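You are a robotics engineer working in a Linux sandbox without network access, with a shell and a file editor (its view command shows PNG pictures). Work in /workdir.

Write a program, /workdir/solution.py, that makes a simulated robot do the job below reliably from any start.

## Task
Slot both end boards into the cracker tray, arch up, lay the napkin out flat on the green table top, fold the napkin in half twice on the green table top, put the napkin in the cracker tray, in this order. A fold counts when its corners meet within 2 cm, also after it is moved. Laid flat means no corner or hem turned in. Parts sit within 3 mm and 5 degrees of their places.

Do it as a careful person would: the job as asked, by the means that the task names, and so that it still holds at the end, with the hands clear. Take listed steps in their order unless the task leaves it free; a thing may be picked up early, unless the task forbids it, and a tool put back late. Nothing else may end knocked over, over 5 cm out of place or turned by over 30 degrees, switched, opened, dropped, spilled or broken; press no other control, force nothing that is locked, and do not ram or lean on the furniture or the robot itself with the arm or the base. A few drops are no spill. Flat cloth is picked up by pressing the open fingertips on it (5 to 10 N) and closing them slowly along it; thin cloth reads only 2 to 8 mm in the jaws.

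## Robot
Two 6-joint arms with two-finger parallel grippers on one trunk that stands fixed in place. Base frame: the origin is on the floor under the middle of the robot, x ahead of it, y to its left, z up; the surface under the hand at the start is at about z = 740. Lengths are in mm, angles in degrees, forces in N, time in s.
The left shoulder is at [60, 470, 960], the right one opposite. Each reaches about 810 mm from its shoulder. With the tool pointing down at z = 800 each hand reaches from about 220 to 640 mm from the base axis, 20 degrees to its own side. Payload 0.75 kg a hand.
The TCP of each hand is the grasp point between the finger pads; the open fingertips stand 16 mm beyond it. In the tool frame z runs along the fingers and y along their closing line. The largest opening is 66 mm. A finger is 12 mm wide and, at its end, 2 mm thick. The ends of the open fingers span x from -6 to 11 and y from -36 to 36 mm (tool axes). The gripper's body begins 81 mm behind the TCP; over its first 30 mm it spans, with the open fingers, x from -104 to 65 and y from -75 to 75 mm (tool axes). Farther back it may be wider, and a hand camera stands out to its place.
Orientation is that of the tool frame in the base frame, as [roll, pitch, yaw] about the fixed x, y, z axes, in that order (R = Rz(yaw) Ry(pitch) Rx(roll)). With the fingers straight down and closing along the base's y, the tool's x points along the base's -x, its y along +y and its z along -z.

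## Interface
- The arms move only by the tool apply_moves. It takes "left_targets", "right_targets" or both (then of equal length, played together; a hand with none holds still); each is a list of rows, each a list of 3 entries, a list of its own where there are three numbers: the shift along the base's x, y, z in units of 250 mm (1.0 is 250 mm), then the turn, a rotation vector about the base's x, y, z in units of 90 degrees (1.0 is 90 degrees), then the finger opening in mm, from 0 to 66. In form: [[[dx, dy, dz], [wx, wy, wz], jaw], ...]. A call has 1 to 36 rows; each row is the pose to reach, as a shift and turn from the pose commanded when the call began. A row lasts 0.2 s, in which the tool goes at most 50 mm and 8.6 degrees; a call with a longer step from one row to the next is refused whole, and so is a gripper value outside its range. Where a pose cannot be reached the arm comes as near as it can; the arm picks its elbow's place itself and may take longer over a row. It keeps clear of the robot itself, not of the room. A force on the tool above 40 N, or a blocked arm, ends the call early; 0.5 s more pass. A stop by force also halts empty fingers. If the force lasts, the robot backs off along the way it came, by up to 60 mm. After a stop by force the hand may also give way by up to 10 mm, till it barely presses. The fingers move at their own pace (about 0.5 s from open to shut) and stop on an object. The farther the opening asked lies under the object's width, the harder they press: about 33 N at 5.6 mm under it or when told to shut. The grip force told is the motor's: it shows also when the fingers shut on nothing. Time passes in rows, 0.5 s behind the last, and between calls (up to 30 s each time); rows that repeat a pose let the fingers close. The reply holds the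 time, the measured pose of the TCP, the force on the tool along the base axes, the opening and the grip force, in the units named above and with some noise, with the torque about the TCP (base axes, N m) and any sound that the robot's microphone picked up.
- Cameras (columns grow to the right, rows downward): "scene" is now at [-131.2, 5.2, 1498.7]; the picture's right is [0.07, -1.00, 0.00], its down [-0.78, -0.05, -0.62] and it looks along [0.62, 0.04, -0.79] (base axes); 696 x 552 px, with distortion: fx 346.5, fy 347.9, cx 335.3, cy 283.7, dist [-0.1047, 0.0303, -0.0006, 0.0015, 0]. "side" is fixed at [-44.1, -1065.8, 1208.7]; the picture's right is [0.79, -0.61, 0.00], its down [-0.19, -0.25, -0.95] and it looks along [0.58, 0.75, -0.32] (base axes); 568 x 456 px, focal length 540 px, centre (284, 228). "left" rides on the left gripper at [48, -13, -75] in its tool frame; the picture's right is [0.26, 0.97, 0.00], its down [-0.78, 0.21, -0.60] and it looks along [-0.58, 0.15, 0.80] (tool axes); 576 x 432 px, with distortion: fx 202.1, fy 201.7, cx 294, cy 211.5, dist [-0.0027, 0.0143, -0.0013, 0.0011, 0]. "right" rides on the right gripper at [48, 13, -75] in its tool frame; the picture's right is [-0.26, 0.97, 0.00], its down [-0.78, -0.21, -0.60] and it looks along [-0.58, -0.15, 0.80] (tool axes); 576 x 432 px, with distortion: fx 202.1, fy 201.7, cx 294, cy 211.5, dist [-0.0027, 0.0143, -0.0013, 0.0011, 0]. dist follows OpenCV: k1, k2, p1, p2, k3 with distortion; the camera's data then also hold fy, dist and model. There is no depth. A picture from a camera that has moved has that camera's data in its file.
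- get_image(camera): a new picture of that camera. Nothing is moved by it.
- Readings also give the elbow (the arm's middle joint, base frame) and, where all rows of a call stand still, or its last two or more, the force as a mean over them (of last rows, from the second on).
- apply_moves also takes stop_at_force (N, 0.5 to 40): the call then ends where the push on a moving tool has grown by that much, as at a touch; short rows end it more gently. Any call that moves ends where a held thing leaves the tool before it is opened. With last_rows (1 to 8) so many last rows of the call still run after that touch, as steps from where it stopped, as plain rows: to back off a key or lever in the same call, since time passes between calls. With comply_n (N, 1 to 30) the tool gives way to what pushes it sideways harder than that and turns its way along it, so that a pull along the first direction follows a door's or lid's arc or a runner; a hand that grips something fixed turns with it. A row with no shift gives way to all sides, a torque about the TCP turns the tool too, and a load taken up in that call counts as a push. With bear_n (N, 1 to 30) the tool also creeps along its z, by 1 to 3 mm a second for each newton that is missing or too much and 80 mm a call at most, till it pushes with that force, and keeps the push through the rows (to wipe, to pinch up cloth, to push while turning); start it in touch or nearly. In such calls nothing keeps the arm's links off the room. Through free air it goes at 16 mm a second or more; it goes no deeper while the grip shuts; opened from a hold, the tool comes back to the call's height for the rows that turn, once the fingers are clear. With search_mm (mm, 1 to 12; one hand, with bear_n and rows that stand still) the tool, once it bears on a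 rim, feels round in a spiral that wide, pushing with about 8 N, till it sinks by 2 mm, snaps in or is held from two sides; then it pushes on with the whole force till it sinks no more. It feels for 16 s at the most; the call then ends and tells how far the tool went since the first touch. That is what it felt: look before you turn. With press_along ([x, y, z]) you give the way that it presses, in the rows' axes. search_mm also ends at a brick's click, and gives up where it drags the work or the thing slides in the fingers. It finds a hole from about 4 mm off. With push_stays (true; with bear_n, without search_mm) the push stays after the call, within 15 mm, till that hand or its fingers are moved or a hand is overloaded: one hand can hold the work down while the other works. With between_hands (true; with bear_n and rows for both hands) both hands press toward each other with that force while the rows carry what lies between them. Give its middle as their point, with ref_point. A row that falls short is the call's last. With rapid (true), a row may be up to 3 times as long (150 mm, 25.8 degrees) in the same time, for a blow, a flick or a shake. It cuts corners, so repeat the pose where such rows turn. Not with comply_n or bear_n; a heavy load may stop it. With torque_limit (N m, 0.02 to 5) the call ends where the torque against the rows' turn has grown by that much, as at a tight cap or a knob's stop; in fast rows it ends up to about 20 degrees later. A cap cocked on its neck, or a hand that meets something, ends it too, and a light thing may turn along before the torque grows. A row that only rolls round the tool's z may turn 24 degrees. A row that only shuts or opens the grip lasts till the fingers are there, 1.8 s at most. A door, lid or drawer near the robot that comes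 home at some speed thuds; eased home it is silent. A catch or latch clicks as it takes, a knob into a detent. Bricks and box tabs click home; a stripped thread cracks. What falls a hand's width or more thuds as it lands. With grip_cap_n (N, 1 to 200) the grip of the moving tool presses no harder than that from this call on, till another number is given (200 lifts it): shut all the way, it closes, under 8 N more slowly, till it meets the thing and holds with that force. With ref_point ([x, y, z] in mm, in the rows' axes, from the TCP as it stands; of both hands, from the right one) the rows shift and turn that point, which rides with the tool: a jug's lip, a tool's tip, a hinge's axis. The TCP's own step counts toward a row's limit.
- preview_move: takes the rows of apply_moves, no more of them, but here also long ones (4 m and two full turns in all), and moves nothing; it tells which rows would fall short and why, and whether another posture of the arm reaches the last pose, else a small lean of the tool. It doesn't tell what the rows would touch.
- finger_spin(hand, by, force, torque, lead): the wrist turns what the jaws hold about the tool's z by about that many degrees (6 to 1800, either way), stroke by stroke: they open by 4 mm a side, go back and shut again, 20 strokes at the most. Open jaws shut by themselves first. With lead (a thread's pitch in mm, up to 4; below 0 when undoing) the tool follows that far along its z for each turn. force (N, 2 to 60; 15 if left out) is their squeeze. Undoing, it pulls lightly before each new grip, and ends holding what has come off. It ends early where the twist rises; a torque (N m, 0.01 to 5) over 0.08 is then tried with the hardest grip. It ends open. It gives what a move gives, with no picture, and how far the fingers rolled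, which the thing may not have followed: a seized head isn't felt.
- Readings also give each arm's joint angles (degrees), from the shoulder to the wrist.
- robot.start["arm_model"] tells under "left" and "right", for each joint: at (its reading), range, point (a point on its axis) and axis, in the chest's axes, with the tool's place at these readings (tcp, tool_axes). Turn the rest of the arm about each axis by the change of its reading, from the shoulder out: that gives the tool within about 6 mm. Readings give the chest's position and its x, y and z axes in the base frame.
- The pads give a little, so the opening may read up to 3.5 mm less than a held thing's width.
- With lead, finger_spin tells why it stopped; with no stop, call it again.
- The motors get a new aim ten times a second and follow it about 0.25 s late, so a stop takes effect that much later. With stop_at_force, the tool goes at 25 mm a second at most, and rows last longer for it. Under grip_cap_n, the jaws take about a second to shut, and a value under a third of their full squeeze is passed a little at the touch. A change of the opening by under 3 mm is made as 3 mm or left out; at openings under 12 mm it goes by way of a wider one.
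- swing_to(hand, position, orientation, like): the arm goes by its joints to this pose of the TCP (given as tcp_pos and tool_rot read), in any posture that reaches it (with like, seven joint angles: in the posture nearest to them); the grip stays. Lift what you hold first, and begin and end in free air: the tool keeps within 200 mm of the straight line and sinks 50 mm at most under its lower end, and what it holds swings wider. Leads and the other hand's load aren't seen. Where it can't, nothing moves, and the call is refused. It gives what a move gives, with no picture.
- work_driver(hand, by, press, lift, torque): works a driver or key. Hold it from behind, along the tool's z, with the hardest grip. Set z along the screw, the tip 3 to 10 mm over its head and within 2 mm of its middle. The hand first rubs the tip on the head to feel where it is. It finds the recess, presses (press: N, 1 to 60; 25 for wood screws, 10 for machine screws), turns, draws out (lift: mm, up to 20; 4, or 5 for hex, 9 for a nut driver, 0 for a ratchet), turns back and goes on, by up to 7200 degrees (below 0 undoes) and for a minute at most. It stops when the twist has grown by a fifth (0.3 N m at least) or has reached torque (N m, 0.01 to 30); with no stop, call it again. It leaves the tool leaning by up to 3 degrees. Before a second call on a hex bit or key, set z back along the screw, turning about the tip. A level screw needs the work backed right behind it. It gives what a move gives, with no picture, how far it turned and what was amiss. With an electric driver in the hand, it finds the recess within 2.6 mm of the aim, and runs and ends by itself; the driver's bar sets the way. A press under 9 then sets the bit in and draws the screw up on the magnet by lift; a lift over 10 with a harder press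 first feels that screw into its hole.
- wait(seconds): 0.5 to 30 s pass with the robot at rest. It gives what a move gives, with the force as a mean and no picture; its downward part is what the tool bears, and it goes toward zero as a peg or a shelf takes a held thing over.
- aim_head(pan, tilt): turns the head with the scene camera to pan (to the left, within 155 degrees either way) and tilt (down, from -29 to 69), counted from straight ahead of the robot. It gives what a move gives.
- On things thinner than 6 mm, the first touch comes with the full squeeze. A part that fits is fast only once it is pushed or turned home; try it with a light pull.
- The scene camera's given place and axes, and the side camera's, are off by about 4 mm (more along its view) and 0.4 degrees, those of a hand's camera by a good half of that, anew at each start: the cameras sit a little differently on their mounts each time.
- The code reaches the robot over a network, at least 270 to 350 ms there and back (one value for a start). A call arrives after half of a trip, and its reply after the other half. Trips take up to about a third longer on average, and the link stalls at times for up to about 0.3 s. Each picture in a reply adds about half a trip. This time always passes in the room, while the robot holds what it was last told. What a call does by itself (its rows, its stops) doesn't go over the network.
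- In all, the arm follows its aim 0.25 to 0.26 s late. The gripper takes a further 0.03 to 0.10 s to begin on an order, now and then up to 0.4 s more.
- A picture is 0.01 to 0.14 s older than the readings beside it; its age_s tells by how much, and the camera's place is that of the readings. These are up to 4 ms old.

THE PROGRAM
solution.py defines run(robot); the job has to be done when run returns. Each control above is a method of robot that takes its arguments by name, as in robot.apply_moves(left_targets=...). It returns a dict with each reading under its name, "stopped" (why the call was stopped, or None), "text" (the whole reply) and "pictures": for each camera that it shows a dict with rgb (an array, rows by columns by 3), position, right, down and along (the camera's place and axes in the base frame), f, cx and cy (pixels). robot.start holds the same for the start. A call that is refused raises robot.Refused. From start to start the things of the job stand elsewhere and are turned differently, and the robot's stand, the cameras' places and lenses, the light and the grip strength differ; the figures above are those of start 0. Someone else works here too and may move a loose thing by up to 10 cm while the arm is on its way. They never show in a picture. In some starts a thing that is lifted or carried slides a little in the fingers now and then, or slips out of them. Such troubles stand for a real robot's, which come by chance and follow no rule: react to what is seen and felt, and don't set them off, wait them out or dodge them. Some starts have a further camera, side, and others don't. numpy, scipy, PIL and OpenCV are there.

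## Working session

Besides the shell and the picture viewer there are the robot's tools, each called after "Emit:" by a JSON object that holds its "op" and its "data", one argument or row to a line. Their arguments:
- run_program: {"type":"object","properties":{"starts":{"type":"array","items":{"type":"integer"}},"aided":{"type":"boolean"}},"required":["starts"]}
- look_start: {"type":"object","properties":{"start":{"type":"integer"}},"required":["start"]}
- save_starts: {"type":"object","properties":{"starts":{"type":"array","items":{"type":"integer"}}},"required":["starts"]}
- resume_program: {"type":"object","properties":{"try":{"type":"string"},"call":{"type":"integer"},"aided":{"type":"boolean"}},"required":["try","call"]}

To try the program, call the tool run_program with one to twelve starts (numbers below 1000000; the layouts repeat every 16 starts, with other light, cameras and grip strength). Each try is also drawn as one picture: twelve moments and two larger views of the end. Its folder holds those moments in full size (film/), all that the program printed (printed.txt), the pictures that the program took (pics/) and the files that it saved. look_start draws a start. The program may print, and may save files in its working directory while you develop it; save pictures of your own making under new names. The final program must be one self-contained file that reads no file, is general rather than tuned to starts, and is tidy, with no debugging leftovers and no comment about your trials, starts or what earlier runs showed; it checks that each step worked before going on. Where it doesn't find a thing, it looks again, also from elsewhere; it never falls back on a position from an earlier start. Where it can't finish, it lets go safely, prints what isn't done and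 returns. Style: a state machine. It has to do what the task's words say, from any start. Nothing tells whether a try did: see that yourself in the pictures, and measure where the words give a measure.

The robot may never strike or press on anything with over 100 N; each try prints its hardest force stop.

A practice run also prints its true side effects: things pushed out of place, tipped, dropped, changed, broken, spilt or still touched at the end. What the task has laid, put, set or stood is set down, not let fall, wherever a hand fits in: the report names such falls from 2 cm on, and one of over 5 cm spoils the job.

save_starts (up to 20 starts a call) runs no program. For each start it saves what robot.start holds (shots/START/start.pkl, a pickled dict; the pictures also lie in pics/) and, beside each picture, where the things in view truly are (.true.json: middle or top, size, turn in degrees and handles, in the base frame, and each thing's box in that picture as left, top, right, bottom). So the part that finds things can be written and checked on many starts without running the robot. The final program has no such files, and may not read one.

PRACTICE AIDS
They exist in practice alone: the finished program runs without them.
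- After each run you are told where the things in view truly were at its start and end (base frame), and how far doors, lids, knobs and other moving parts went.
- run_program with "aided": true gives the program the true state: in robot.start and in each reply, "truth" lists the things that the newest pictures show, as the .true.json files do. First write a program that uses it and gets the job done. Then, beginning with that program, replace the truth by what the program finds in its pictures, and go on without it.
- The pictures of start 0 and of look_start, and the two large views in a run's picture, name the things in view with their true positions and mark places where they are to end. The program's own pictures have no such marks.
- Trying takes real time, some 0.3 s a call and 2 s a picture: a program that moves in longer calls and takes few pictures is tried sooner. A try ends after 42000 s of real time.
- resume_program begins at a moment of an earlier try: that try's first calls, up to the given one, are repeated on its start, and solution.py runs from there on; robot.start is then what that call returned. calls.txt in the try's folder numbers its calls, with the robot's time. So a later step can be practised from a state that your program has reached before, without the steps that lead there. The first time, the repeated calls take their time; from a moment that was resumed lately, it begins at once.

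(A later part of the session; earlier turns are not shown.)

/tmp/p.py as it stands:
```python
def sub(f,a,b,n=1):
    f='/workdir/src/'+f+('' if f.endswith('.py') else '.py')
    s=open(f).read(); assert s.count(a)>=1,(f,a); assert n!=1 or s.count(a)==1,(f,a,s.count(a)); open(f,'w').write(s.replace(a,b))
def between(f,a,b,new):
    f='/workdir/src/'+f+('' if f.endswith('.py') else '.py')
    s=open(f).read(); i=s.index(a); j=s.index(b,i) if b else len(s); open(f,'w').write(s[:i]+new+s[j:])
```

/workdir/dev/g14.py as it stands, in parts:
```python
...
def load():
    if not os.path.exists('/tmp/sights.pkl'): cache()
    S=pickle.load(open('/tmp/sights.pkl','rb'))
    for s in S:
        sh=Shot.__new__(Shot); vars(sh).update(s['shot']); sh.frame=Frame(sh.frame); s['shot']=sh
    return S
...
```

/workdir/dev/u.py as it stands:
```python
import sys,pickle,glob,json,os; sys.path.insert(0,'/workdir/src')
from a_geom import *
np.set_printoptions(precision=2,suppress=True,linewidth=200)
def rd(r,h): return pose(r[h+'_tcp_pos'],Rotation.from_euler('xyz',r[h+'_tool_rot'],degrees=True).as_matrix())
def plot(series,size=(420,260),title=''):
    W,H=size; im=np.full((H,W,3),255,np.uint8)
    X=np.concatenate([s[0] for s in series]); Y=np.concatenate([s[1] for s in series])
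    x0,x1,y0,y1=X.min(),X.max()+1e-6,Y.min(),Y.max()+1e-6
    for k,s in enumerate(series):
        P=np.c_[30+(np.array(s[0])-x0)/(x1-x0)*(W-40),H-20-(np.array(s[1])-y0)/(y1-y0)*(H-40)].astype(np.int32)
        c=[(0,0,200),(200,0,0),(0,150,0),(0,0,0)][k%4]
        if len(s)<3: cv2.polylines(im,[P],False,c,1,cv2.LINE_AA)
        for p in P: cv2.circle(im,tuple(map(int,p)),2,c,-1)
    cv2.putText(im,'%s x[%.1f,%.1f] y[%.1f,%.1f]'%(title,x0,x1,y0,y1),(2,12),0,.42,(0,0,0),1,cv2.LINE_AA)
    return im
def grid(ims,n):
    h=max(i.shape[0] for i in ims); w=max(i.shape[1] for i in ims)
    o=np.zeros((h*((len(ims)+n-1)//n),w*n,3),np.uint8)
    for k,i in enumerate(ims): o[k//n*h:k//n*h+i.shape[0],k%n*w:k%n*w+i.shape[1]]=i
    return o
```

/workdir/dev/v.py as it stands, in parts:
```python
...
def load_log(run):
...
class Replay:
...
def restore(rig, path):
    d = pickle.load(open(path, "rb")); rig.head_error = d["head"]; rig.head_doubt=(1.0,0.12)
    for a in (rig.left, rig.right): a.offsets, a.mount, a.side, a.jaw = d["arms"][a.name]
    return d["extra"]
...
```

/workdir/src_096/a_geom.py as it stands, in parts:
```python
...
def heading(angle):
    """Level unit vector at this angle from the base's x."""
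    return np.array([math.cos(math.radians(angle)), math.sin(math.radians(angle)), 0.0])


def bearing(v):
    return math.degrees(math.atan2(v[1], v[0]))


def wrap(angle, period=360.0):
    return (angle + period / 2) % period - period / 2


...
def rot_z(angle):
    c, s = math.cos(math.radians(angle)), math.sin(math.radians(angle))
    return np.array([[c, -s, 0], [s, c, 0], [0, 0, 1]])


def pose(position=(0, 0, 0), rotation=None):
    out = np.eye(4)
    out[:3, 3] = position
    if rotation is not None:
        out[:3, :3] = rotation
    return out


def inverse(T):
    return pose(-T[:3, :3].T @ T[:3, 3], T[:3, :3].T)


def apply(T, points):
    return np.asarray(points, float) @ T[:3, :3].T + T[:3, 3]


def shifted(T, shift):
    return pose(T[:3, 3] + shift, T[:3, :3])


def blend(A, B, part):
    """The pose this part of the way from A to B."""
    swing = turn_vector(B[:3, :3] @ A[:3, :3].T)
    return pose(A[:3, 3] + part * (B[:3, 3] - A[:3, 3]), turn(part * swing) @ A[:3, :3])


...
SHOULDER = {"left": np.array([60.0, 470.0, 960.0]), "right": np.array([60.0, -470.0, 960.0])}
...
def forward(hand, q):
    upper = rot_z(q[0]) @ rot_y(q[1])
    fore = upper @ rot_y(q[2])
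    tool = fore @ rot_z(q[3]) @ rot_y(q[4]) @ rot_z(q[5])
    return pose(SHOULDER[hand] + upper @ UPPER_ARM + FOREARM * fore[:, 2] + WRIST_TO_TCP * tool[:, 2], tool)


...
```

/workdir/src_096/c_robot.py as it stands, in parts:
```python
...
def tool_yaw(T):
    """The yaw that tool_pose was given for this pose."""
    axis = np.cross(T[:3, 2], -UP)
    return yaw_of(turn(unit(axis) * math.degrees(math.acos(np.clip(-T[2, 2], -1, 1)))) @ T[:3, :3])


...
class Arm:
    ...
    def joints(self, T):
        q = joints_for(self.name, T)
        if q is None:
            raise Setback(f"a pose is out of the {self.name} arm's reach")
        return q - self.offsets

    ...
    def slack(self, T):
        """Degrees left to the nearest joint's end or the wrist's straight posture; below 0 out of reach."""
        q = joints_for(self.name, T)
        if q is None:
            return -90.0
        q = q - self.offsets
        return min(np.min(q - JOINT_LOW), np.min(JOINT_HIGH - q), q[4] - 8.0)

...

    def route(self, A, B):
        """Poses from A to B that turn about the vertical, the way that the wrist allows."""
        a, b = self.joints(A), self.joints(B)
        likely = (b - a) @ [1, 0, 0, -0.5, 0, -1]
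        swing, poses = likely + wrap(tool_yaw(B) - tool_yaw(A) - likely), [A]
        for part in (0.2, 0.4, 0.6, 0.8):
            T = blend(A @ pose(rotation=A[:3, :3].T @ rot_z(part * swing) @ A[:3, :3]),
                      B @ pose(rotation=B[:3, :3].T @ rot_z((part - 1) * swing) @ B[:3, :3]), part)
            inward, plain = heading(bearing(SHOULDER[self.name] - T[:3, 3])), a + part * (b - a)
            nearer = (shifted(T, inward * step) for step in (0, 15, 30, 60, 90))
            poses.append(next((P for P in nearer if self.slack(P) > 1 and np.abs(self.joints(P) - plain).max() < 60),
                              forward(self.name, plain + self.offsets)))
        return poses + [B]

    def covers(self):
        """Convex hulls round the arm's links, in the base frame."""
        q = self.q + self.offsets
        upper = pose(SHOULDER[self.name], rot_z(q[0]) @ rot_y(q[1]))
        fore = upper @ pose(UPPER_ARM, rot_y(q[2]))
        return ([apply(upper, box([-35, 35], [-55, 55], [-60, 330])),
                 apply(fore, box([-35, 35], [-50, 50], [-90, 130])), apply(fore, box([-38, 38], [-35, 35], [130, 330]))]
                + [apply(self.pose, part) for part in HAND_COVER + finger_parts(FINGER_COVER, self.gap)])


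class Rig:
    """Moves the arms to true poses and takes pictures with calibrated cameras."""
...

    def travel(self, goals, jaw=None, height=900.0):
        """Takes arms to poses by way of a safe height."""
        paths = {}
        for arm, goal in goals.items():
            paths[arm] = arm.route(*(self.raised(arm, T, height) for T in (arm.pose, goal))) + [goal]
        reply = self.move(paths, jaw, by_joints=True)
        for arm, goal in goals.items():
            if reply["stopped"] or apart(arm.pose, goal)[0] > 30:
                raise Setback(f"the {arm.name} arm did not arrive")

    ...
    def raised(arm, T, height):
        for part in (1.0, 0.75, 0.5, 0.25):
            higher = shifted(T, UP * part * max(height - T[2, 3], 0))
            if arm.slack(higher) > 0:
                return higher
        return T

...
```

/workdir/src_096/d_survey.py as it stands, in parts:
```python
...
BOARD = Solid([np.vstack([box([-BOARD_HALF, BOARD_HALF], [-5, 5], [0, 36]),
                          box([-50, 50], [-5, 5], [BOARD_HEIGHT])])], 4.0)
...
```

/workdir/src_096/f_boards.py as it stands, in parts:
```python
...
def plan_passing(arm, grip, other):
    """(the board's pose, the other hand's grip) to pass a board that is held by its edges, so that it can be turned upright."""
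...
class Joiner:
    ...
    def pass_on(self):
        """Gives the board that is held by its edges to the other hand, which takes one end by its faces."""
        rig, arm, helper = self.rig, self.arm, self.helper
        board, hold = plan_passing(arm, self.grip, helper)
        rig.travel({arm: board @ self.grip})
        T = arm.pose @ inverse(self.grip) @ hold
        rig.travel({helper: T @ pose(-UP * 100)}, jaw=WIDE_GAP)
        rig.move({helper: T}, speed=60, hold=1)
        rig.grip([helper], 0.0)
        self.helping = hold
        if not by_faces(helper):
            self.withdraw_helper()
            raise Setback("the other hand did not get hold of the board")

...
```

```bash
cd /workdir; ls runs/096_start125 runs/096_start125/film runs/096_start125/pics | head -100; cat runs/096_start125/dev.txt | cut -c1-400 | head -70
```

```text
runs/096_start125:
calls.txt
dev.txt
film
film.png
log.pkl
pics
printed.txt
solution.py
state_0.pkl
state_105.pkl
state_114.pkl
state_123.pkl
state_132.pkl
state_140.pkl
state_16.pkl
state_25.pkl
state_26.pkl
state_30.pkl
state_49.pkl
state_51.pkl
state_55.pkl
state_73.pkl
state_78.pkl
state_87.pkl
state_96.pkl

runs/096_start125/film:
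00_0s.png
01_17s.png
02_43s.png
03_61s.png
04_72s.png
05_96s.png
06_128s.png
07_154s.png
08_175s.png
09_214s.png
10_272s.png
11_306s.png

runs/096_start125/pics:
000_left.json
000_left.png
000_right.json
000_right.png
000_scene.json
000_scene.png
000_side.json
000_side.png
004_scene.json
004_scene.png
007_right.json
007_right.png
008_left.json
008_left.png
011_right.json
011_right.png
013_right.json
013_right.png
015_left.json
015_left.png
018_right.json
018_right.png
019_left.json
019_left.png
022_scene.json
022_scene.png
023_scene.json
023_scene.png
026_right.json
026_right.png
027_scene.json
027_scene.png
039_scene.json
039_scene.png
040_scene.json
040_scene.png
041_scene.json
041_scene.png
043_right.json
043_right.png
046_right.json
046_right.png
051_right.json
051_right.png
052_scene.json
052_scene.png
071_scene.json
071_scene.png
072_scene.json
072_scene.png
073_scene.json
073_scene.png
075_right.json
075_right.png
078_right.json
078_right.png
081_right.json
081_right.png
[0 t0 r0] ===== orient
[16 t35 r27] calib 7 [ 356.9 -247.8  740. ] 86.11094085280946 [ 0.4 -0.3 -0.2 -4.2 -0.5 -2.2] [ 2.   0.2  0.  -7.3  2.  -2.6] [('crack', [363.0, -240.0, 761.0], -93.0, 0), ('end b', [573.0, -130.0, 775.0], -118.0, 0), ('end b', [612.0, -151.0, 775.0], -118.0, 0)]
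[16 t35 r27] ===== fetch_board
[17 t35 r29] close on r [ 554. -166.] yaw -119 lean 0 [25.8 -0.  45. ]
[20 t43 r34] watch [[85.0, 73.0, 84.0], [92.0, 81.0, 80.0]] drift [-0.  -0.2  0.5] [-0.2 -0.3 -0.1]
[20 t43 r34]    fit [([568.5, -138.8, 746.0], -118.8), ([587.9, -148.9, 740.0], -118.7), ([607.6, -159.7, 746.0], -118.8)] [] true [('crack', [363.0, -240.0, 761.0], -93.0, 0), ('end b', [573.0, -130.0, 775.0], -118.0, 0), ('end b', [612.0, -151.0, 775.0], -118.0, 0)]
[23 t49 r37] closed gap 9.3 [25.5  0.1 45.4] [('crack', [363.0, -240.0, 761.0], -93.0, 0), ('end b', [574.0, -130.0, 775.0], -118.0, 0), ('end b', [612.0, -151.0, 775.0], -118.0, 0)]
[23 t49 r37] took gap 9.3 F [3.3 0.6 4.4] [25.5  0.  45.4] [('crack', [363.0, -240.0, 761.0], -93.0, 0), ('end b', [574.0, -130.0, 775.0], -118.0, 0), ('end b', [612.0, -151.0, 775.0], -118.0, 0)]
[23 t49 r37] plan pull 0.0 0.0
[25 t52 r40] lifted 10.2 [('crack', [363.0, -240.0, 761.0], -93.0, 0), ('end b', [560.0, -155.0, 797.0], -119.0, 2), ('end b', [612.0, -151.0, 775.0], -118.0, 0)]
[25 t52 r40] ===== seat_board
[26 t53 r41]   stopped: stopped in row 1 (right hand): the held thing left the tool; the commanded pose is now the measured one
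[26 t53 r41] SETBACK in seat the right arm did not arrive
[26 t53 r41] SETBACK in seat_board the right arm did not arrive
[26 t53 r41] ===== count_boards
[30 t60 r46] ===== find_board
[31 t60 r47] spot [ 565. -179.  748.] yaw 70 tilt 0 [('crack', [363.0, -240.0, 761.0], -93.0, 0), ('end b', [570.0, -175.0, 773.0], -118.0, 54), ('end b', [616.0, -153.0, 775.0], -118.0, 10)]
[36 t72 r57] located [ 565. -183.  773.] yaw 61 tilt 54 [('crack', [363.0, -240.0, 761.0], -93.0, 0), ('end b', [570.0, -175.0, 773.0], -118.0, 54), ('end b', [616.0, -153.0, 775.0], -118.0, 10)]
[36 t72 r57] plan_picking True
[36 t72 r57] close on r [ 548. -213.] yaw 75 lean 51 askew [-47.5   9.4  29. ]
[40 t85 r65] watch [[100.0], [98.0]] drift [-1.2 -0.9 -0.9] [-0.3  0.3  0. ]
[40 t85 r65]    fit [([545.8, -171.3, 755.9], 61.3)] [] true [('crack', [363.0, -240.0, 761.0], -93.0, 0), ('end b', [570.0, -175.0, 773.0], -118.0, 54), ('end b', [616.0, -153.0, 775.0], -118.0, 10)]
[47 t94 r71] closed gap 57.3 [-49.7   7.6  30.2] [('crack', [363.0, -240.0, 761.0], -93.0, 0), ('end b', [572.0, -179.0, 773.0], -118.0, 56), ('end b', [618.0, -155.0, 775.0], -117.0, 12)]
[49 t98 r75] lifted 57.3 [('crack', [363.0, -240.0, 761.0], -93.0, 0), ('end b', [574.0, -179.0, 869.0], -118.0, 54), ('end b', [613.0, -153.0, 775.0], -117.0, 0)]
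[49 t98 r75] ===== pass_board
[51 t110 r85]   stopped: stopped in row 12 (right hand): the held thing left the tool; the commanded pose is now the measured one
[51 t110 r85] SETBACK in pass_on the right arm did not arrive
[51 t110 r85] SETBACK in pass_board the right arm did not arrive
[51 t110 r85] ===== count_boards
[55 t117 r90] ===== find_board
[56 t117 r91] spot [ 455. -321.  748.] yaw 80 tilt 0 [('crack', [316.0, -200.0, 761.0], -97.0, 0), ('end b', [480.0, -324.0, 745.0], 96.0, 90), ('end b', [613.0, -153.0, 775.0], -117.0, 0)]
[61 t128 r100] located [ 474. -331.  745.] yaw 96 tilt 89 [('crack', [316.0, -200.0, 761.0], -97.0, 0), ('end b', [480.0, -324.0, 745.0], 96.0, 90), ('end b', [613.0, -153.0, 775.0], -117.0, 0)]
[61 t128 r100] plan_picking True
[61 t128 r100] close on r [ 478. -369.] yaw 96 lean 1 [-42.2 -12.5  29. ]
[64 t137 r106] watch [[100.0], [92.0]] drift [-0.1 -0.3  0.6] [-0.1  0.   0.1]
[64 t137 r106]    fit [([502.7, -328.1, 742.9], 96.0)] [] true [('crack', [316.0, -200.0, 761.0], -97.0, 0), ('end b', [480.0, -324.0, 745.0], 96.0, 90), ('end b', [613.0, -153.0, 775.0], -117.0, 0)]
[71 t147 r111] closed gap 57.3 [-43.6 -12.9  32.8] [('crack', [316.0, -200.0, 761.0], -97.0, 0), ('end b', [477.0, -323.0, 745.0], 95.0, 90), ('end b', [613.0, -153.0, 775.0], -117.0, 0)]
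[73 t150 r113] lifted 57.3 [('crack', [316.0, -200.0, 761.0], -97.0, 0), ('end b', [483.0, -322.0, 869.0], 95.0, 91), ('end b', [613.0, -153.0, 775.0], -117.0, 0)]
[73 t150 r113] ===== pass_board
[77 t162 r123] passed 9.3 [-2.5  3.8  0. ] [-3.6 -3.5 -0.3]
[78 t162 r125] ===== take_back
[82 t175 r135] upright [398. -17. 912.] yaw 89 tilt 0 9.3
[87 t184 r144] located [399. -13. 915.] yaw 90 tilt 4 [('crack', [316.0, -200.0, 761.0], -97.0, 0), ('end b', [401.0, -5.0, 913.0], 91.0, 4), ('end b', [613.0, -153.0, 775.0], -117.0, 0)]
[87 t184 r144] SETBACK in take the board is out of reach
[87 t184 r144] SETBACK in take_back the board is out of reach
[87 t184 r144] ===== count_boards
[87 t184 r144] ===== take_back
[91 t194 r151] upright [404. -21. 919.] yaw 90 tilt 1 9.3
[96 t204 r161] located [405. -18. 923.] yaw 90 tilt 5 [('crack', [316.0, -200.0, 761.0], -97.0, 0), ('end b', [408.0, -11.0, 923.0], 90.0, 4), ('end b', [613.0, -153.0, 775.0], -117.0, 0)]
[96 t204 r161] SETBACK in take the board is out of reach
[96 t204 r161] SETBACK in take_back the board is out of reach
[96 t204 r161] ===== count_boards
[96 t204 r161] ===== take_back
[100 t213 r169] upright [399. -17. 909.] yaw 90 tilt 1 9.3
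[105 t223 r179] located [399. -14. 913.] yaw 90 tilt 3 [('crack', [316.0, -200.0, 761.0], -97.0, 0), ('end b', [401.0, -7.0, 912.0], 91.0, 3), ('end b', [613.0, -153.0, 775.0], -117.0, 0)]
[105 t223 r179] SETBACK in take the board is out of reach
[105 t223 r179] SETBACK in take_back the board is out of reach
[105 t223 r179] ===== count_boards
[105 t223 r179] ===== take_back
[109 t233 r185] upright [402. -23. 922.] yaw 90 tilt 1 9.3
[114 t242 r194] located [403. -20. 925.] yaw 90 tilt 4 [('crack', [316.0, -200.0, 761.0], -97.0, 0), ('end b', [406.0, -13.0, 925.0], 90.0, 4), ('end b', [613.0, -153.0, 775.0], -117.0, 0)]
[114 t242 r194] SETBACK in take the board is out of reach
[114 t242 r194] SETBACK in take_back the board is out of reach
[114 t242 r194] ===== count_boards
[114 t242 r194] ===== take_back
[118 t252 r202] upright [399. -19. 912.] yaw 90 tilt 0 9.3
[123 t262 r211] located [399. -15. 914.] yaw 90 tilt 3 [('crack', [316.0, -200.0, 761.0], -97.0, 0), ('end b', [402.0, -8.0, 912.0], 91.0, 3), ('end b', [613.0, -153.0, 775.0], -117.0, 0)]
[123 t262 r211] SETBACK in take the board is out of reach
[123 t262 r211] SETBACK in take_back the board is out of reach
[123 t262 r211] ===== count_boards
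```

```bash
cd /workdir/dev; cat > h1.py <<'E'
from v import *
L=load_log('096_start125')
for k in range(47,57):
    n,a,r,_=L[k]
    if n=='apply_moves':
        print(k,n,{x:len(y) if isinstance(y,list) else y for x,y in a.items()},r['right_tcp_pos'],r['right_tool_rot'],r['right_force'],r['right_finger_gap'],r['stopped'])
        print('    ',[l for l in r['text'].split('\n') if 'ound' in l or 'thud' in l])
        print('    ',[(t['name'][:5],t['centre']) for t in r.get('truth',[]) if 'centre' in t])
    else: print(k,n)
for k in (50,51):
    a=L[k][1]['right_targets']; p=np.array(L[k-1][2]['right_tcp_pos'])
    print(k,[ (p+250*np.array(x[0])).round().tolist() for x in a][::3])
print(L[51][2]['text'])
E
python3 h1.py; python3 - <<'E'
import cv2,numpy as np
d='/workdir/runs/096_start125/'
a=cv2.imread(d+'pics/052_scene.png');b=cv2.imread(d+'pics/071_scene.png')
cv2.imwrite('/workdir/v/a.png',np.hstack([a,b]))
E
```

```text
47 apply_moves {'right_targets': 2} [548.5, -249.9, 776.9] [140.3, -35.6, 75.5] [1.3, 1.4, 2.1] 57.3 None
     []
     [('crack', [363.0, -240.0, 761.0]), ('end b', [572.0, -179.0, 773.0]), ('end b', [618.0, -155.0, 775.0]), ('napki', [368.0, 427.0, 761.0]), ('board', [594.0, -143.0, 749.0]), ('leafl', [792.0, 82.0, 873.0]), ('perfo', [485.0, -615.0, 775.0]), ('woode', [350.0, -585.0, 763.0])]
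48 apply_moves {'right_targets': 3} [547.4, -249.9, 794.7] [140.8, -35.3, 75.5] [3.0, 3.1, -4.9] 57.3 None
     []
     [('crack', [363.0, -240.0, 761.0]), ('end b', [572.0, -180.0, 791.0]), ('end b', [616.0, -154.0, 775.0]), ('napki', [368.0, 427.0, 761.0]), ('board', [594.0, -143.0, 749.0]), ('leafl', [792.0, 82.0, 873.0]), ('perfo', [485.0, -615.0, 775.0]), ('woode', [350.0, -585.0, 763.0])]
49 apply_moves {'right_targets': 5} [548.6, -247.9, 870.5] [137.7, -38.8, 77.3] [5.3, 3.6, -3.6] 57.3 None
     []
     [('crack', [363.0, -240.0, 761.0]), ('end b', [574.0, -179.0, 869.0]), ('end b', [613.0, -153.0, 775.0]), ('napki', [368.0, 427.0, 761.0]), ('board', [594.0, -143.0, 749.0]), ('leafl', [792.0, 82.0, 873.0]), ('perfo', [485.0, -615.0, 775.0]), ('woode', [350.0, -585.0, 763.0])]
50 apply_moves {'right_targets': 36} [516.8, -328.8, 812.2] [-152.8, -1.7, -116.5] [-3.7, -2.5, 2.7] 57.3 None
     []
     [('crack', [363.0, -240.0, 761.0]), ('end b', [532.0, -358.0, 792.0]), ('end b', [613.0, -153.0, 775.0]), ('napki', [368.0, 427.0, 761.0]), ('board', [594.0, -143.0, 749.0]), ('perfo', [485.0, -615.0, 775.0]), ('woode', [350.0, -585.0, 763.0]), ('pinea', [315.0, -690.0, 763.0]), ('small', [315.0, -690.0, 748.0])]
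51 apply_moves {'right_targets': 30} [431.1, -241.9, 782.3] [169.9, -4.7, -173.4] [-1.5, -1.7, -0.8] 0.0 stopped in row 12 (right hand): the held thing left the tool; the commanded pose is now the measured one
     []
     [('crack', [316.0, -200.0, 761.0]), ('end b', [480.0, -324.0, 745.0]), ('end b', [613.0, -153.0, 775.0]), ('napki', [368.0, 427.0, 761.0]), ('board', [594.0, -143.0, 749.0]), ('woode', [350.0, -585.0, 763.0]), ('perfo', [485.0, -615.0, 775.0])]
52 apply_moves {'right_targets': 2} [431.8, -241.9, 782.1] [169.9, -4.4, -173.3] [0.4, 0.4, 0.4] 30.0 None
     []
     [('crack', [316.0, -200.0, 761.0]), ('end b', [480.0, -324.0, 745.0]), ('end b', [613.0, -153.0, 775.0]), ('napki', [368.0, 427.0, 761.0]), ('board', [594.0, -143.0, 749.0]), ('woode', [350.0, -585.0, 763.0]), ('perfo', [485.0, -615.0, 775.0])]
53 apply_moves {'right_targets': 3} [427.9, -242.1, 838.5] [169.3, -4.4, -172.9] [-0.6, -0.3, -1.9] 30.0 None
     []
     [('crack', [316.0, -200.0, 761.0]), ('end b', [480.0, -324.0, 745.0]), ('end b', [613.0, -153.0, 775.0]), ('napki', [368.0, 427.0, 761.0]), ('board', [594.0, -143.0, 749.0]), ('woode', [350.0, -585.0, 763.0]), ('perfo', [485.0, -615.0, 775.0])]
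54 apply_moves {'right_targets': 18} [280.0, -505.4, 1085.7] [173.5, 3.3, 175.7] [1.1, 0.3, -2.5] 30.0 None
     []
     [('crack', [316.0, -200.0, 761.0]), ('end b', [480.0, -324.0, 745.0]), ('end b', [613.0, -153.0, 775.0]), ('napki', [368.0, 427.0, 761.0]), ('woode', [350.0, -585.0, 763.0]), ('pinea', [315.0, -690.0, 763.0]), ('small', [315.0, -690.0, 748.0]), ('perfo', [485.0, -615.0, 775.0]), ('juice', [295.0, -805.0, 765.0])]
55 get_image
56 get_image
50 [[552.0, -244.0, 903.0], [563.0, -216.0, 918.0], [563.0, -212.0, 930.0], [544.0, -220.0, 921.0], [502.0, -228.0, 895.0], [465.0, -242.0, 865.0], [484.0, -259.0, 854.0], [501.0, -277.0, 845.0], [517.0, -296.0, 836.0], [532.0, -316.0, 829.0], [545.0, -336.0, 824.0], [532.0, -333.0, 811.0]]
51 [[509.0, -325.0, 807.0], [487.0, -310.0, 793.0], [465.0, -289.0, 784.0], [444.0, -260.0, 779.0], [426.0, -226.0, 783.0], [415.0, -189.0, 794.0], [411.0, -152.0, 813.0], [414.0, -118.0, 840.0], [425.0, -90.0, 872.0], [443.0, -70.0, 909.0]]
time: 110.1
left_tcp_pos: [269.1, 481.3, 1081.7]
left_tool_rot: [180.0, 0.4, -179.7]
left_force: [0.3, -0.6, -0.7]
left_ft_torque: [-0.01, 0.02, -0.01]
left_finger_gap: 66.0
left_grasp_force: 0.1
left_joint angles: [-3.1, -28.4, 0.0, 112.9, 0.0, 95.2, -2.9]
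left_elbow: [-29.9, 464.9, 1251.9]
right_tcp_pos: [431.1, -241.9, 782.3]
right_tool_rot: [169.9, -4.7, -173.4]
right_force: [-1.5, -1.7, -0.8]
right_ft_torque: [0.06, -0.07, 0.02]
right_finger_gap: 0.0
right_grasp_force: 17.0
right_joint angles: [26.5, 33.1, 0.0, 98.9, 14.6, 49.9, 10.7]
right_elbow: [251.0, -375.1, 1179.0]
right joints allow a turn about the tool's z of: [160.0, -180.0]
chest position: [-0.2, 0.1, 959.9]
chest axes: [[1.0, 0.0, 0.0], [0.0, 1.0, 0.0], [0.0, 0.0, 1.0]]
head pan, tilt: [-0.1, 52.0]
stopped in row 12 (right hand): the held thing left the tool; the commanded pose is now the measured one
```

View /workdir/v/a.png

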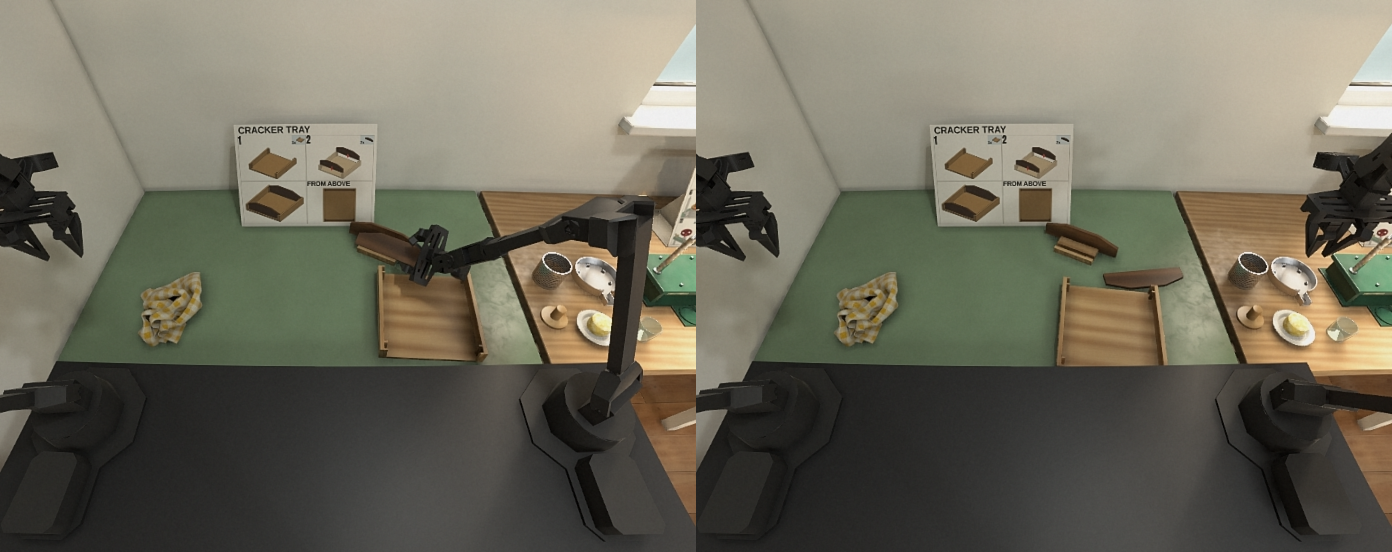

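```bash
cd /workdir/dev; cat > h2.py <<'E'
from v import *
for d in sorted(glob.glob('/workdir/runs/09[456]_start*')):
    L=pickle.load(open(d+'/log.pkl','rb')); last=L[0][2]; out=[]
    for k,(n,a,r,_) in enumerate(L):
        if n=='apply_moves' and 'refused' not in r:
            for h in ('left','right'):
                if h+'_targets' in a and len(a[h+'_targets'])>8 and 'bear_n' not in a:
                    z=last[h+'_tcp_pos'][2]+250*np.array([x[0][2] for x in a[h+'_targets']])
                    dip=min(last[h+'_tcp_pos'][2],z[-1])-z.min()
                    if dip>22: out.append((k,h[0],int(dip),int(z.min())))
        if 'left_tcp_pos' in r: last=r
    print(d[-12:],out)
E
python3 h2.py; cat ../src/a_geom.py | sed -n 60,124p
```

```text
094_start100 []
094_start101 []
094_start102 []
094_start103 []
094_start104 []
094_start105 []
094_start106 []
094_start107 []
/094_start96 []
/094_start97 []
/094_start98 []
/094_start99 []
095_start108 []
095_start109 []
095_start110 []
095_start111 []
095_start112 []
095_start113 []
095_start114 []
095_start115 []
095_start116 []
095_start117 []
095_start118 []
095_start119 []
096_start120 []
096_start121 []
096_start122 []
096_start123 []
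096_start124 []
096_start125 [(51, 'r', 32, 779)]
096_start126 []
096_start127 []
096_start128 []
096_start129 []
096_start130 []
096_start131 []
def pose(position=(0, 0, 0), rotation=None):
    out = np.eye(4)
    out[:3, 3] = position
    if rotation is not None:
        out[:3, :3] = rotation
    return out


def inverse(T):
    return pose(-T[:3, :3].T @ T[:3, 3], T[:3, :3].T)


def apply(T, points):
    return np.asarray(points, float) @ T[:3, :3].T + T[:3, 3]


def shifted(T, shift):
    return pose(T[:3, 3] + shift, T[:3, :3])


def blend(A, B, part):
    """The pose this part of the way from A to B."""
    swing = turn_vector(B[:3, :3] @ A[:3, :3].T)
    return pose(A[:3, 3] + part * (B[:3, 3] - A[:3, 3]), turn(part * swing) @ A[:3, :3])


def apart(A, B):
    """Distance and angle between two poses."""
    return np.linalg.norm(A[:3, 3] - B[:3, 3]), np.linalg.norm(turn_vector(A[:3, :3] @ B[:3, :3].T))


def yaw_of(T):
    return bearing(T[:3, 0])


# ---------------------------------------------------------------- arm kinematics

SHOULDER = {"left": np.array([60.0, 470.0, 960.0]), "right": np.array([60.0, -470.0, 960.0])}
UPPER_ARM = np.array([60.0, 0.0, 300.0])
FOREARM, WRIST_TO_TCP, TIP = 300.0, 199.7, 16.0
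JOINT_LOW = np.array([-175.0, -104.0, 14.0, -175.0, -105.0, -175.0])
JOINT_HIGH = np.array([175.0, 70.0, 178.0, 175.0, 126.0, 175.0])


def forward(hand, q):
    upper = rot_z(q[0]) @ rot_y(q[1])
    fore = upper @ rot_y(q[2])
    tool = fore @ rot_z(q[3]) @ rot_y(q[4]) @ rot_z(q[5])
    return pose(SHOULDER[hand] + upper @ UPPER_ARM + FOREARM * fore[:, 2] + WRIST_TO_TCP * tool[:, 2], tool)


def joints_for(hand, T):
    """Joint angles (elbow up, wrist unflipped) for a tool pose, or None beyond the arm's length."""
    wrist = T[:3, 3] - WRIST_TO_TCP * T[:3, 2] - SHOULDER[hand]
    upper, crank = np.linalg.norm(UPPER_ARM), math.degrees(math.atan2(UPPER_ARM[0], UPPER_ARM[2]))
    cosine = (wrist @ wrist - upper ** 2 - FOREARM ** 2) / (2 * upper * FOREARM)
    if abs(cosine) > 1:
        return None
    bend = math.acos(cosine)
    rise = math.atan2(math.hypot(wrist[0], wrist[1]), wrist[2]) - math.atan2(
        FOREARM * math.sin(bend), upper + FOREARM * cosine)
    q = [bearing(wrist), math.degrees(rise) - crank, math.degrees(bend) + crank]
    M = (rot_z(q[0]) @ rot_y(q[1] + q[2])).T @ T[:3, :3]
    return np.array(q + [bearing(M[:, 2]), math.degrees(math.acos(np.clip(M[2, 2], -1, 1))),
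                         bearing([-M[2, 0], M[2, 1]])])
```

```bash
cd /workdir/dev; cat p.py; python3 - <<'E'
from p import *
sub('c_robot','''                              forward(self.name, plain + self.offsets)))
        return poses + [B]
''','''                              self.lifted(plain, T[2, 3])))
        return poses + [B]

    def lifted(self, q, height):
        """The pose at these joint angles, with the shoulder raised until the tool is about this high."""
        poses = [forward(self.name, q + self.offsets - [0, lift, 0, 0, 0, 0]) for lift in range(0, 31, 2)]
        return next((T for T in poses if T[2, 3] > height - 5 and self.slack(T) > 0), poses[0])
''')
sub('f_boards','''        rig.travel({arm: board @ self.grip})
''','''        rig.travel({arm: board @ self.grip}, height=980)
''')
E
cat > h3.py <<'E'
from v import *
L=load_log('096_start125')
for at in (49,73):
    g=Rig(Replay(L,at)); restore(g,'/workdir/runs/096_start125/state_%d.pkl'%at); d=pickle.load(open('/workdir/runs/096_start125/state_%d.pkl'%at,'rb'))
    arm=g.right; board,hold=plan_passing(arm,d['grip'],g.left); goal=board@d['grip']
    for height in (900,980):
        P=arm.route(*(g.raised(arm,T,height) for T in (arm.pose,goal)))+[goal]
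        Q=[arm.joints(T) for T in [arm.pose]+P]
        Z=[];B=[]
        for a,b in zip(Q,Q[1:]):
            for s in np.linspace(0,1,5)[1:]:
                T=forward('right',a+s*(b-a)+arm.offsets); Z.append(int(T[2,3])); B.append(int(apply(T@inverse(d['grip']),BOARD.points)[:,2].min()))
        print(at,height,Z,'\n   board low',B)
    print(np.round(Q))
E
python3 h3.py
```

```text
def sub(f,a,b,n=1):
    f='/workdir/src/'+f+('' if f.endswith('.py') else '.py')
    s=open(f).read(); assert s.count(a)>=1,(f,a); assert n!=1 or s.count(a)==1,(f,a,s.count(a)); open(f,'w').write(s.replace(a,b))
def between(f,a,b,new):
    f='/workdir/src/'+f+('' if f.endswith('.py') else '.py')
    s=open(f).read(); i=s.index(a); j=s.index(b,i) if b else len(s); open(f,'w').write(s[:i]+new+s[j:])
49 900 [880, 887, 893, 900, 933, 946, 933, 900, 895, 893, 894, 897, 899, 900, 902, 908, 895, 890, 892, 902, 895, 894, 896, 900, 898, 896, 895, 893] 
   board low [848, 854, 860, 867, 887, 896, 885, 863, 863, 868, 870, 851, 824, 797, 777, 768, 755, 756, 775, 812, 845, 862, 853, 848, 847, 845, 844, 842]
49 980 [881, 887, 894, 901, 910, 917, 921, 921, 931, 937, 939, 937, 938, 938, 940, 945, 938, 938, 947, 963, 959, 962, 969, 979, 958, 937, 915, 893] 
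   board low [848, 854, 861, 868, 871, 877, 884, 885, 899, 911, 910, 888, 859, 829, 807, 797, 790, 796, 821, 866, 903, 931, 926, 928, 907, 885, 864, 842]
[[  26.   24.  115. -167.   14.  -50.]
 [  26.   20.  114. -165.    9.  -53.]
 [  26.   22.  110. -114.   21.  -32.]
 [  26.   18.  105.  -62.   32.  -11.]
 [  26.   12.  101.  -11.   44.   10.]
 [  27.   14.   96.   41.   55.   31.]
 [  27.   30.   91.   92.   67.   52.]
 [  27.   40.   93.   97.   66.   40.]]
73 900 [884, 889, 894, 900, 899, 899, 899, 900, 899, 899, 899, 900, 900, 900, 900, 900, 900, 900, 900, 901, 900, 900, 900, 901, 901, 901, 901, 901] 
   board low [866, 871, 876, 881, 878, 874, 872, 869, 866, 863, 861, 858, 855, 853, 850, 849, 846, 844, 842, 841, 838, 837, 835, 834, 834, 834, 834, 834]
73 980 [904, 929, 954, 980, 979, 979, 979, 979, 979, 979, 979, 980, 979, 979, 979, 979, 979, 979, 979, 980, 979, 979, 979, 980, 960, 940, 921, 901] 
   board low [885, 910, 936, 961, 958, 954, 952, 949, 946, 943, 940, 938, 935, 932, 930, 928, 925, 923, 921, 920, 917, 915, 914, 913, 893, 874, 854, 834]
[[ 11.  22.  95.   8.  62.  99.]
 [ 11.  15.  84.   8.  79. 100.]
 [ 15.  19.  80.  16.  84. 107.]
 [ 19.  22.  77.  26.  87. 114.]
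 [ 24.  25.  76.  37.  86. 120.]
 [ 28.  28.  75.  48.  82. 124.]
 [ 32.  31.  74.  59.  77. 126.]
 [ 32.  37.  80.  61.  70. 117.]]
```

```bash
cd /workdir/dev; python3 - <<'E'
from p import *
between('c_robot','    def route(self, A, B):','    def covers(self):','''    def route(self, A, B, load):
        """Poses from A to B that turn about the vertical, the way that the wrist allows; the load's points do not sink between."""
        a, b = self.joints(A), self.joints(B)
        likely = (b - a) @ [1, 0, 0, -0.5, 0, -1]
        swing, poses = likely + wrap(tool_yaw(B) - tool_yaw(A) - likely), [A]
        for part in (0.2, 0.4, 0.6, 0.8):
            T = blend(A @ pose(rotation=A[:3, :3].T @ rot_z(part * swing) @ A[:3, :3]),
                      B @ pose(rotation=B[:3, :3].T @ rot_z((part - 1) * swing) @ B[:3, :3]), part)
            inward, plain = heading(bearing(SHOULDER[self.name] - T[:3, 3])), a + part * (b - a)
            nearer = (self.joints(P) for P in (shifted(T, inward * step) for step in (0, 15, 30, 60, 90)) if self.slack(P) > 1)
            q = next((q for q in nearer if np.abs(q - plain).max() < 60), plain)
            height = np.interp(part, (0, 1), [apply(end, load)[:, 2].min() for end in (A, B)])
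            lifted = [forward(self.name, q + self.offsets - [0, lift, 0, 0, 0, 0]) for lift in range(0, 31, 2)]
            poses.append(next((P for P in lifted if apply(P, load)[:, 2].min() > height - 5 and self.slack(P) > 0), lifted[0]))
        return poses + [B]

''')
sub('c_robot','''    def travel(self, goals, jaw=None, height=900.0):
        """Takes arms to poses by way of a safe height."""''','''    def travel(self, goals, jaw=None, height=900.0, load=((0.0, 0.0, 0.0),)):
        """Takes arms to poses by way of a safe height; the load is given by its outermost points in the tool's axes."""''')
sub('c_robot','''for T in (arm.pose, goal))) + [goal]''','''for T in (arm.pose, goal)), load) + [goal]''')
sub('f_boards','''height=980)
''','''height=950, load=apply(inverse(self.grip), BOARD.points))
''')
E
grep -n "\.route(" ../src/*.py; sed -i 's/for T in (arm.pose,goal)))+\[goal\]/for T in (arm.pose,goal)),apply(inverse(d["grip"]),BOARD.points))+[goal]/; s/(900,980)/(950,)/' h3.py; python3 h3.py
```

```text
../src/c_robot.py:245:            paths[arm] = arm.route(*(self.raised(arm, T, height) for T in (arm.pose, goal)), load) + [goal]
49 950 [879, 884, 888, 893, 928, 943, 932, 904, 906, 912, 921, 934, 960, 984, 1008, 1035, 1014, 1002, 998, 1002, 982, 969, 959, 950, 936, 922, 908, 893] 
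   board low [846, 851, 855, 860, 882, 892, 885, 867, 873, 886, 896, 887, 882, 873, 870, 879, 857, 849, 864, 898, 921, 937, 915, 898, 884, 870, 856, 842]
[[  26.   24.  115. -167.   14.  -50.]
 [  26.   21.  115. -166.   11.  -52.]
 [  52.   23.  110.  -63.   63.  -91.]
 [  26.   18.  106.  -62.   33.  -12.]
 [  26.    0.  101.  -10.   44.    8.]
 [  27.    9.   97.   42.   55.   28.]
 [  27.   33.   93.   94.   67.   48.]
 [  27.   40.   93.   97.   66.   40.]]
73 950 [896, 914, 932, 950, 949, 949, 949, 949, 949, 949, 949, 950, 949, 949, 949, 949, 949, 949, 949, 949, 949, 949, 949, 950, 937, 925, 913, 901] 
   board low [878, 896, 913, 931, 928, 924, 922, 919, 916, 913, 910, 908, 905, 902, 900, 898, 895, 893, 891, 890, 887, 885, 884, 883, 871, 859, 846, 834]
[[ 11.  22.  95.   8.  62.  99.]
 [ 11.  17.  88.   8.  73. 100.]
 [ 15.  20.  84.  17.  79. 106.]
 [ 19.  23.  81.  26.  82. 112.]
 [ 24.  26.  79.  37.  82. 117.]
 [ 28.  29.  78.  48.  79. 121.]
 [ 32.  33.  77.  60.  74. 122.]
 [ 32.  37.  80.  61.  70. 117.]]
```

```bash
cd /workdir/dev; grep -n "=====\|sight\|ironed\|twisted\|released\|END\|SETBACK" ../runs/096_start129/dev.txt | cut -c1-210 | tail -75; cat g2.py
```

```text
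70:[100 t206 r257] ===== spread
73:[102 t212 r262] ===== hang
78:[108 t231 r288] ===== spread
81:[110 t238 r292] ===== hang
94:[125 t283 r399] released (284,303,-91) (287,-28,-81) (557,-25,2) (521,301,1) top 8 open 0.76 d [254 282 328 331 412 437]
96:[125 t283 r399] ===== draw_back
102:[133 t304 r421] ===== tug
108:[141 t326 r441] ===== spread
111:[143 t332 r447] ===== turn
115:[149 t354 r480] ===== spread
118:[151 t361 r485] ===== shove
122:[157 t377 r506] ===== draw_back
128:[165 t397 r529] ===== tug
134:[173 t418 r551] ===== spread
137:[175 t424 r556] ===== turn
141:[181 t446 r586] ===== spread
144:[183 t453 r591] ===== shove
148:[189 t469 r613] ===== draw_back
154:[197 t490 r634] ===== tug
160:[205 t511 r655] ===== spread
163:[207 t517 r661] ===== turn_bias
167:[213 t545 r699] ===== spread
170:[215 t552 r704] ===== shove
174:[221 t567 r724] ===== draw_back
180:[229 t587 r745] ===== tug
183:[231 t593 r749] ===== spread
186:[232 t593 r752] ===== turn_bias
190:[238 t618 r785] ===== spread
193:[240 t624 r790] ===== shove
197:[246 t640 r811] ===== draw_back
203:[254 t661 r834] ===== tug
209:[262 t681 r855] ===== spread
212:[264 t687 r861] ===== fold
221:[274 t718 r939] released (498,376,1) (504,35,1) (506,36,1) (496,380,1) top 22 open 0.50 d [  2   4 340 341 344 345]
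223:[279 t741 r1013] released (519,34,2) (502,32,1) (504,33,1) (488,32,12) top 31 open 0.26 d [ 2 15 17 18 19 33]
224:[279 t741 r1013] ===== check_fold
227:[281 t745 r1017] ===== aim
231:[288 t763 r1063] twisted (360,21,1) (361,40,1) (361,39,2) (358,51,9) top 24 open 0.27 d [ 1 14 14 18 19 31]
232:[288 t763 r1063] ===== check_fold
235:[290 t769 r1068] ===== aim
239:[297 t786 r1106] twisted (365,208,1) (384,207,1) (383,208,2) (396,209,9) top 25 open 0.27 d [ 2 15 15 18 19 32]
240:[297 t786 r1106] ===== check_fold
243:[299 t792 r1112] ===== aim
247:[306 t806 r1142] twisted (417,243,1) (433,234,1) (432,234,2) (445,231,9) top 25 open 0.27 d [ 1 15 15 18 18 31]
248:[306 t806 r1142] ===== check_fold
251:[308 t813 r1147] ===== gather
253:[310 t820 r1151] sight [443.1 233.9] spread 2 all 0 (417,243,1) (433,234,1) (432,234,2) (445,231,9) top 25 open 0.27 d [ 1 15 15 18 18 31]
254:[310 t820 r1151] ===== check_fold
257:[312 t827 r1156] ===== iron
265:[331 t861 r1248] ironed (409,201,1) (427,195,1) (427,195,2) (440,197,7) top 22 open 0.27 d [ 1 14 14 19 19 32]
266:[331 t861 r1248] ===== check_fold
269:[333 t866 r1252] ===== aim
273:[340 t880 r1284] twisted (476,239,1) (488,224,1) (488,224,2) (501,219,7) top 22 open 0.27 d [ 1 15 15 19 19 33]
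274:[340 t880 r1284] ===== check_fold
277:[342 t885 r1287] ===== iron
285:[361 t919 r1357] ironed (506,228,1) (511,202,1) (511,202,2) (527,203,5) top 22 open 0.28 d [ 1 16 17 26 26 33]
286:[361 t919 r1357] ===== check_fold
289:[363 t925 r1362] ===== gather
291:[365 t932 r1366] sight [537.8 199.3] spread 2 all -0 (506,228,1) (511,202,1) (511,202,2) (527,203,5) top 22 open 0.28 d [ 1 16 17 26 26 33]
292:[365 t932 r1366] ===== check_fold
295:[367 t938 r1371] ===== stow
296:[367 t938 r1371] ===== aim
300:[374 t953 r1394] twisted (525,237,1) (526,209,1) (526,210,2) (542,208,6) top 22 open 0.29 d [ 1 17 17 27 28 34]
301:[374 t953 r1394] ===== check_fold
304:[376 t957 r1398] ===== stow
305:[376 t957 r1398] ===== aim
309:[383 t974 r1424] twisted (526,240,1) (527,212,1) (527,213,2) (543,210,6) top 22 open 0.29 d [ 1 17 17 27 28 35]
310:[383 t974 r1424] ===== check_fold
313:[385 t981 r1430] ===== stow
324:[403 t1017 r1528] released (522,-94,9) (503,-124,9) (508,-124,9) (543,-129,17) top 37 open 0.28 d [ 5 33 36 36 41 42]
325:[403 t1017 r1528] ===== inspect
327:[405 t1023 r1532] END (522,-94,9) (503,-124,9) (508,-124,9) (543,-129,17) top 37 open 0.28 d [ 5 33 36 36 41 42] [('crack', [451.0, -197.0, 761.0], -165.0, 0), ('end b', [421.0, -84.0, 777.0], -165.0, 0), (
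328:[405 t1023 r1532] ===== tidy
329:[407 t1029 r1536] sight [528.1 -98.7] spread 6 all 6 (522,-94,9) (503,-124,9) (508,-124,9) (543,-129,17) top 37 open 0.28 d [ 5 33 36 36 41 42]
330:[408 t1035 r1539] END (522,-94,9) (503,-124,9) (508,-124,9) (543,-129,17) top 37 open 0.28 d [ 5 33 36 36 41 42] [('crack', [451.0, -197.0, 761.0], -165.0, 0), ('end b', [421.0, -84.0, 777.0], -165.0, 0), (
# collect all 'sight' moments of a run: rectified crop + truth -> sights_RUN.pkl
from v import *
from g1 import corners
import multiprocessing as mp
def collect(d):
    Ls=open(d+'/dev.txt').read().split('\n'); L=load_log(d); out=[]
    st=sorted(int(f.split('_')[-1][:-4]) for f in glob.glob(d+'/state_*.pkl') if os.path.getsize(f)>500)
    good=[]
    for s in st:
        try: pickle.load(open(f'{d}/state_{s}.pkl','rb')); good.append(s)
        except Exception: pass
    state=None; n=-1
    for l in Ls:
        if '=====' in l: state=l.split()[-1]; n+=state=='fold'
        if '] sight' in l:
            k=int(l.split()[0][1:]); g=Rig(Replay(L,k-1)); restore(g,f'{d}/state_{good[-1]}.pkl'); shot=None
            C=np.array([t for t in L[k][2]['truth'] if t['name']=='napkin'][0]['own_corners']); mid=np.array([t for t in L[k][2]['truth'] if t['name']=='napkin'][0]['centre'])
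            m=re.search(r'sight \[\s*(\S+)\s+(\S+)\s*\] spread (\d+)',l); c=np.array([float(m.group(1)),float(m.group(2)),TABLE_Z+2+8*(state=='tidy')])
            out.append(dict(name='%s.%d@%d'%(d.split('start')[1],n,k),dir=d,k=k,state=state,st=good[-1],C=C,c=c,o=unit((c-mid)*[1,1,0]),seen=int(m.group(3)),true=spatial.distance.pdist(C).max()))
    return out
_L={}
def shot_of(s):
    if s['dir'] not in _L: _L.clear(); _L[s['dir']]=load_log(s['dir'])
    g=Rig(Replay(_L[s['dir']],s['k']-1)); restore(g,f"{s['dir']}/state_{s['st']}.pkl"); return g.look(getattr(g,_L[s['dir']][s['k']][1]['camera']))
def crop(s,shot,res=0.4,a=(-95,25),b=60,mark=True):
    ahead,aside=np.meshgrid(np.arange(a[1],a[0],-res),np.arange(b,-b,-res),indexing='ij'); o=s['o']; w=np.cross(UP,o)
    P=s['c']+ahead[...,None]*o+aside[...,None]*w; px=shot.pixels(P.reshape(-1,3)).reshape(*ahead.shape,2).astype(np.float32)
    im=cv2.remap(shot.rgb[:,:,::-1].astype(np.uint8),px[...,0],px[...,1],cv2.INTER_CUBIC)
    if mark:
        for c in s['C']:
            q=shot.on_level(shot.pixels([c]),s['c'][2])[0]-s['c']; cv2.circle(im,(int((b-q@w)/res),int((a[1]-q@o)/res)),3,(255,0,255),-1)
        cv2.putText(im,'%s %d/%d'%(s['name'],s['seen'],s['true']),(3,14),0,0.45,(255,255,255),1)
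    return im
def montage(ims,n=5):
    ims=ims+[ims[0]*0]*(-len(ims)%n); cv2.imwrite('/workdir/v/a.png',np.vstack([np.hstack(ims[i:i+n]) for i in range(0,len(ims),n)]))
if __name__=='__main__':
    run=sys.argv[1]
    with mp.Pool(2) as p: S=sum(p.map(collect,sorted(glob.glob(f'/workdir/runs/{run}_start*'))),[])
    pickle.dump(S,open(f'sights_{run}.pkl','wb')); print(len(S))
    B=[s for s in S if s['true']-s['seen']>12]; print(len(B))
    montage([crop(s,shot_of(s)) for s in B[:20]])
```

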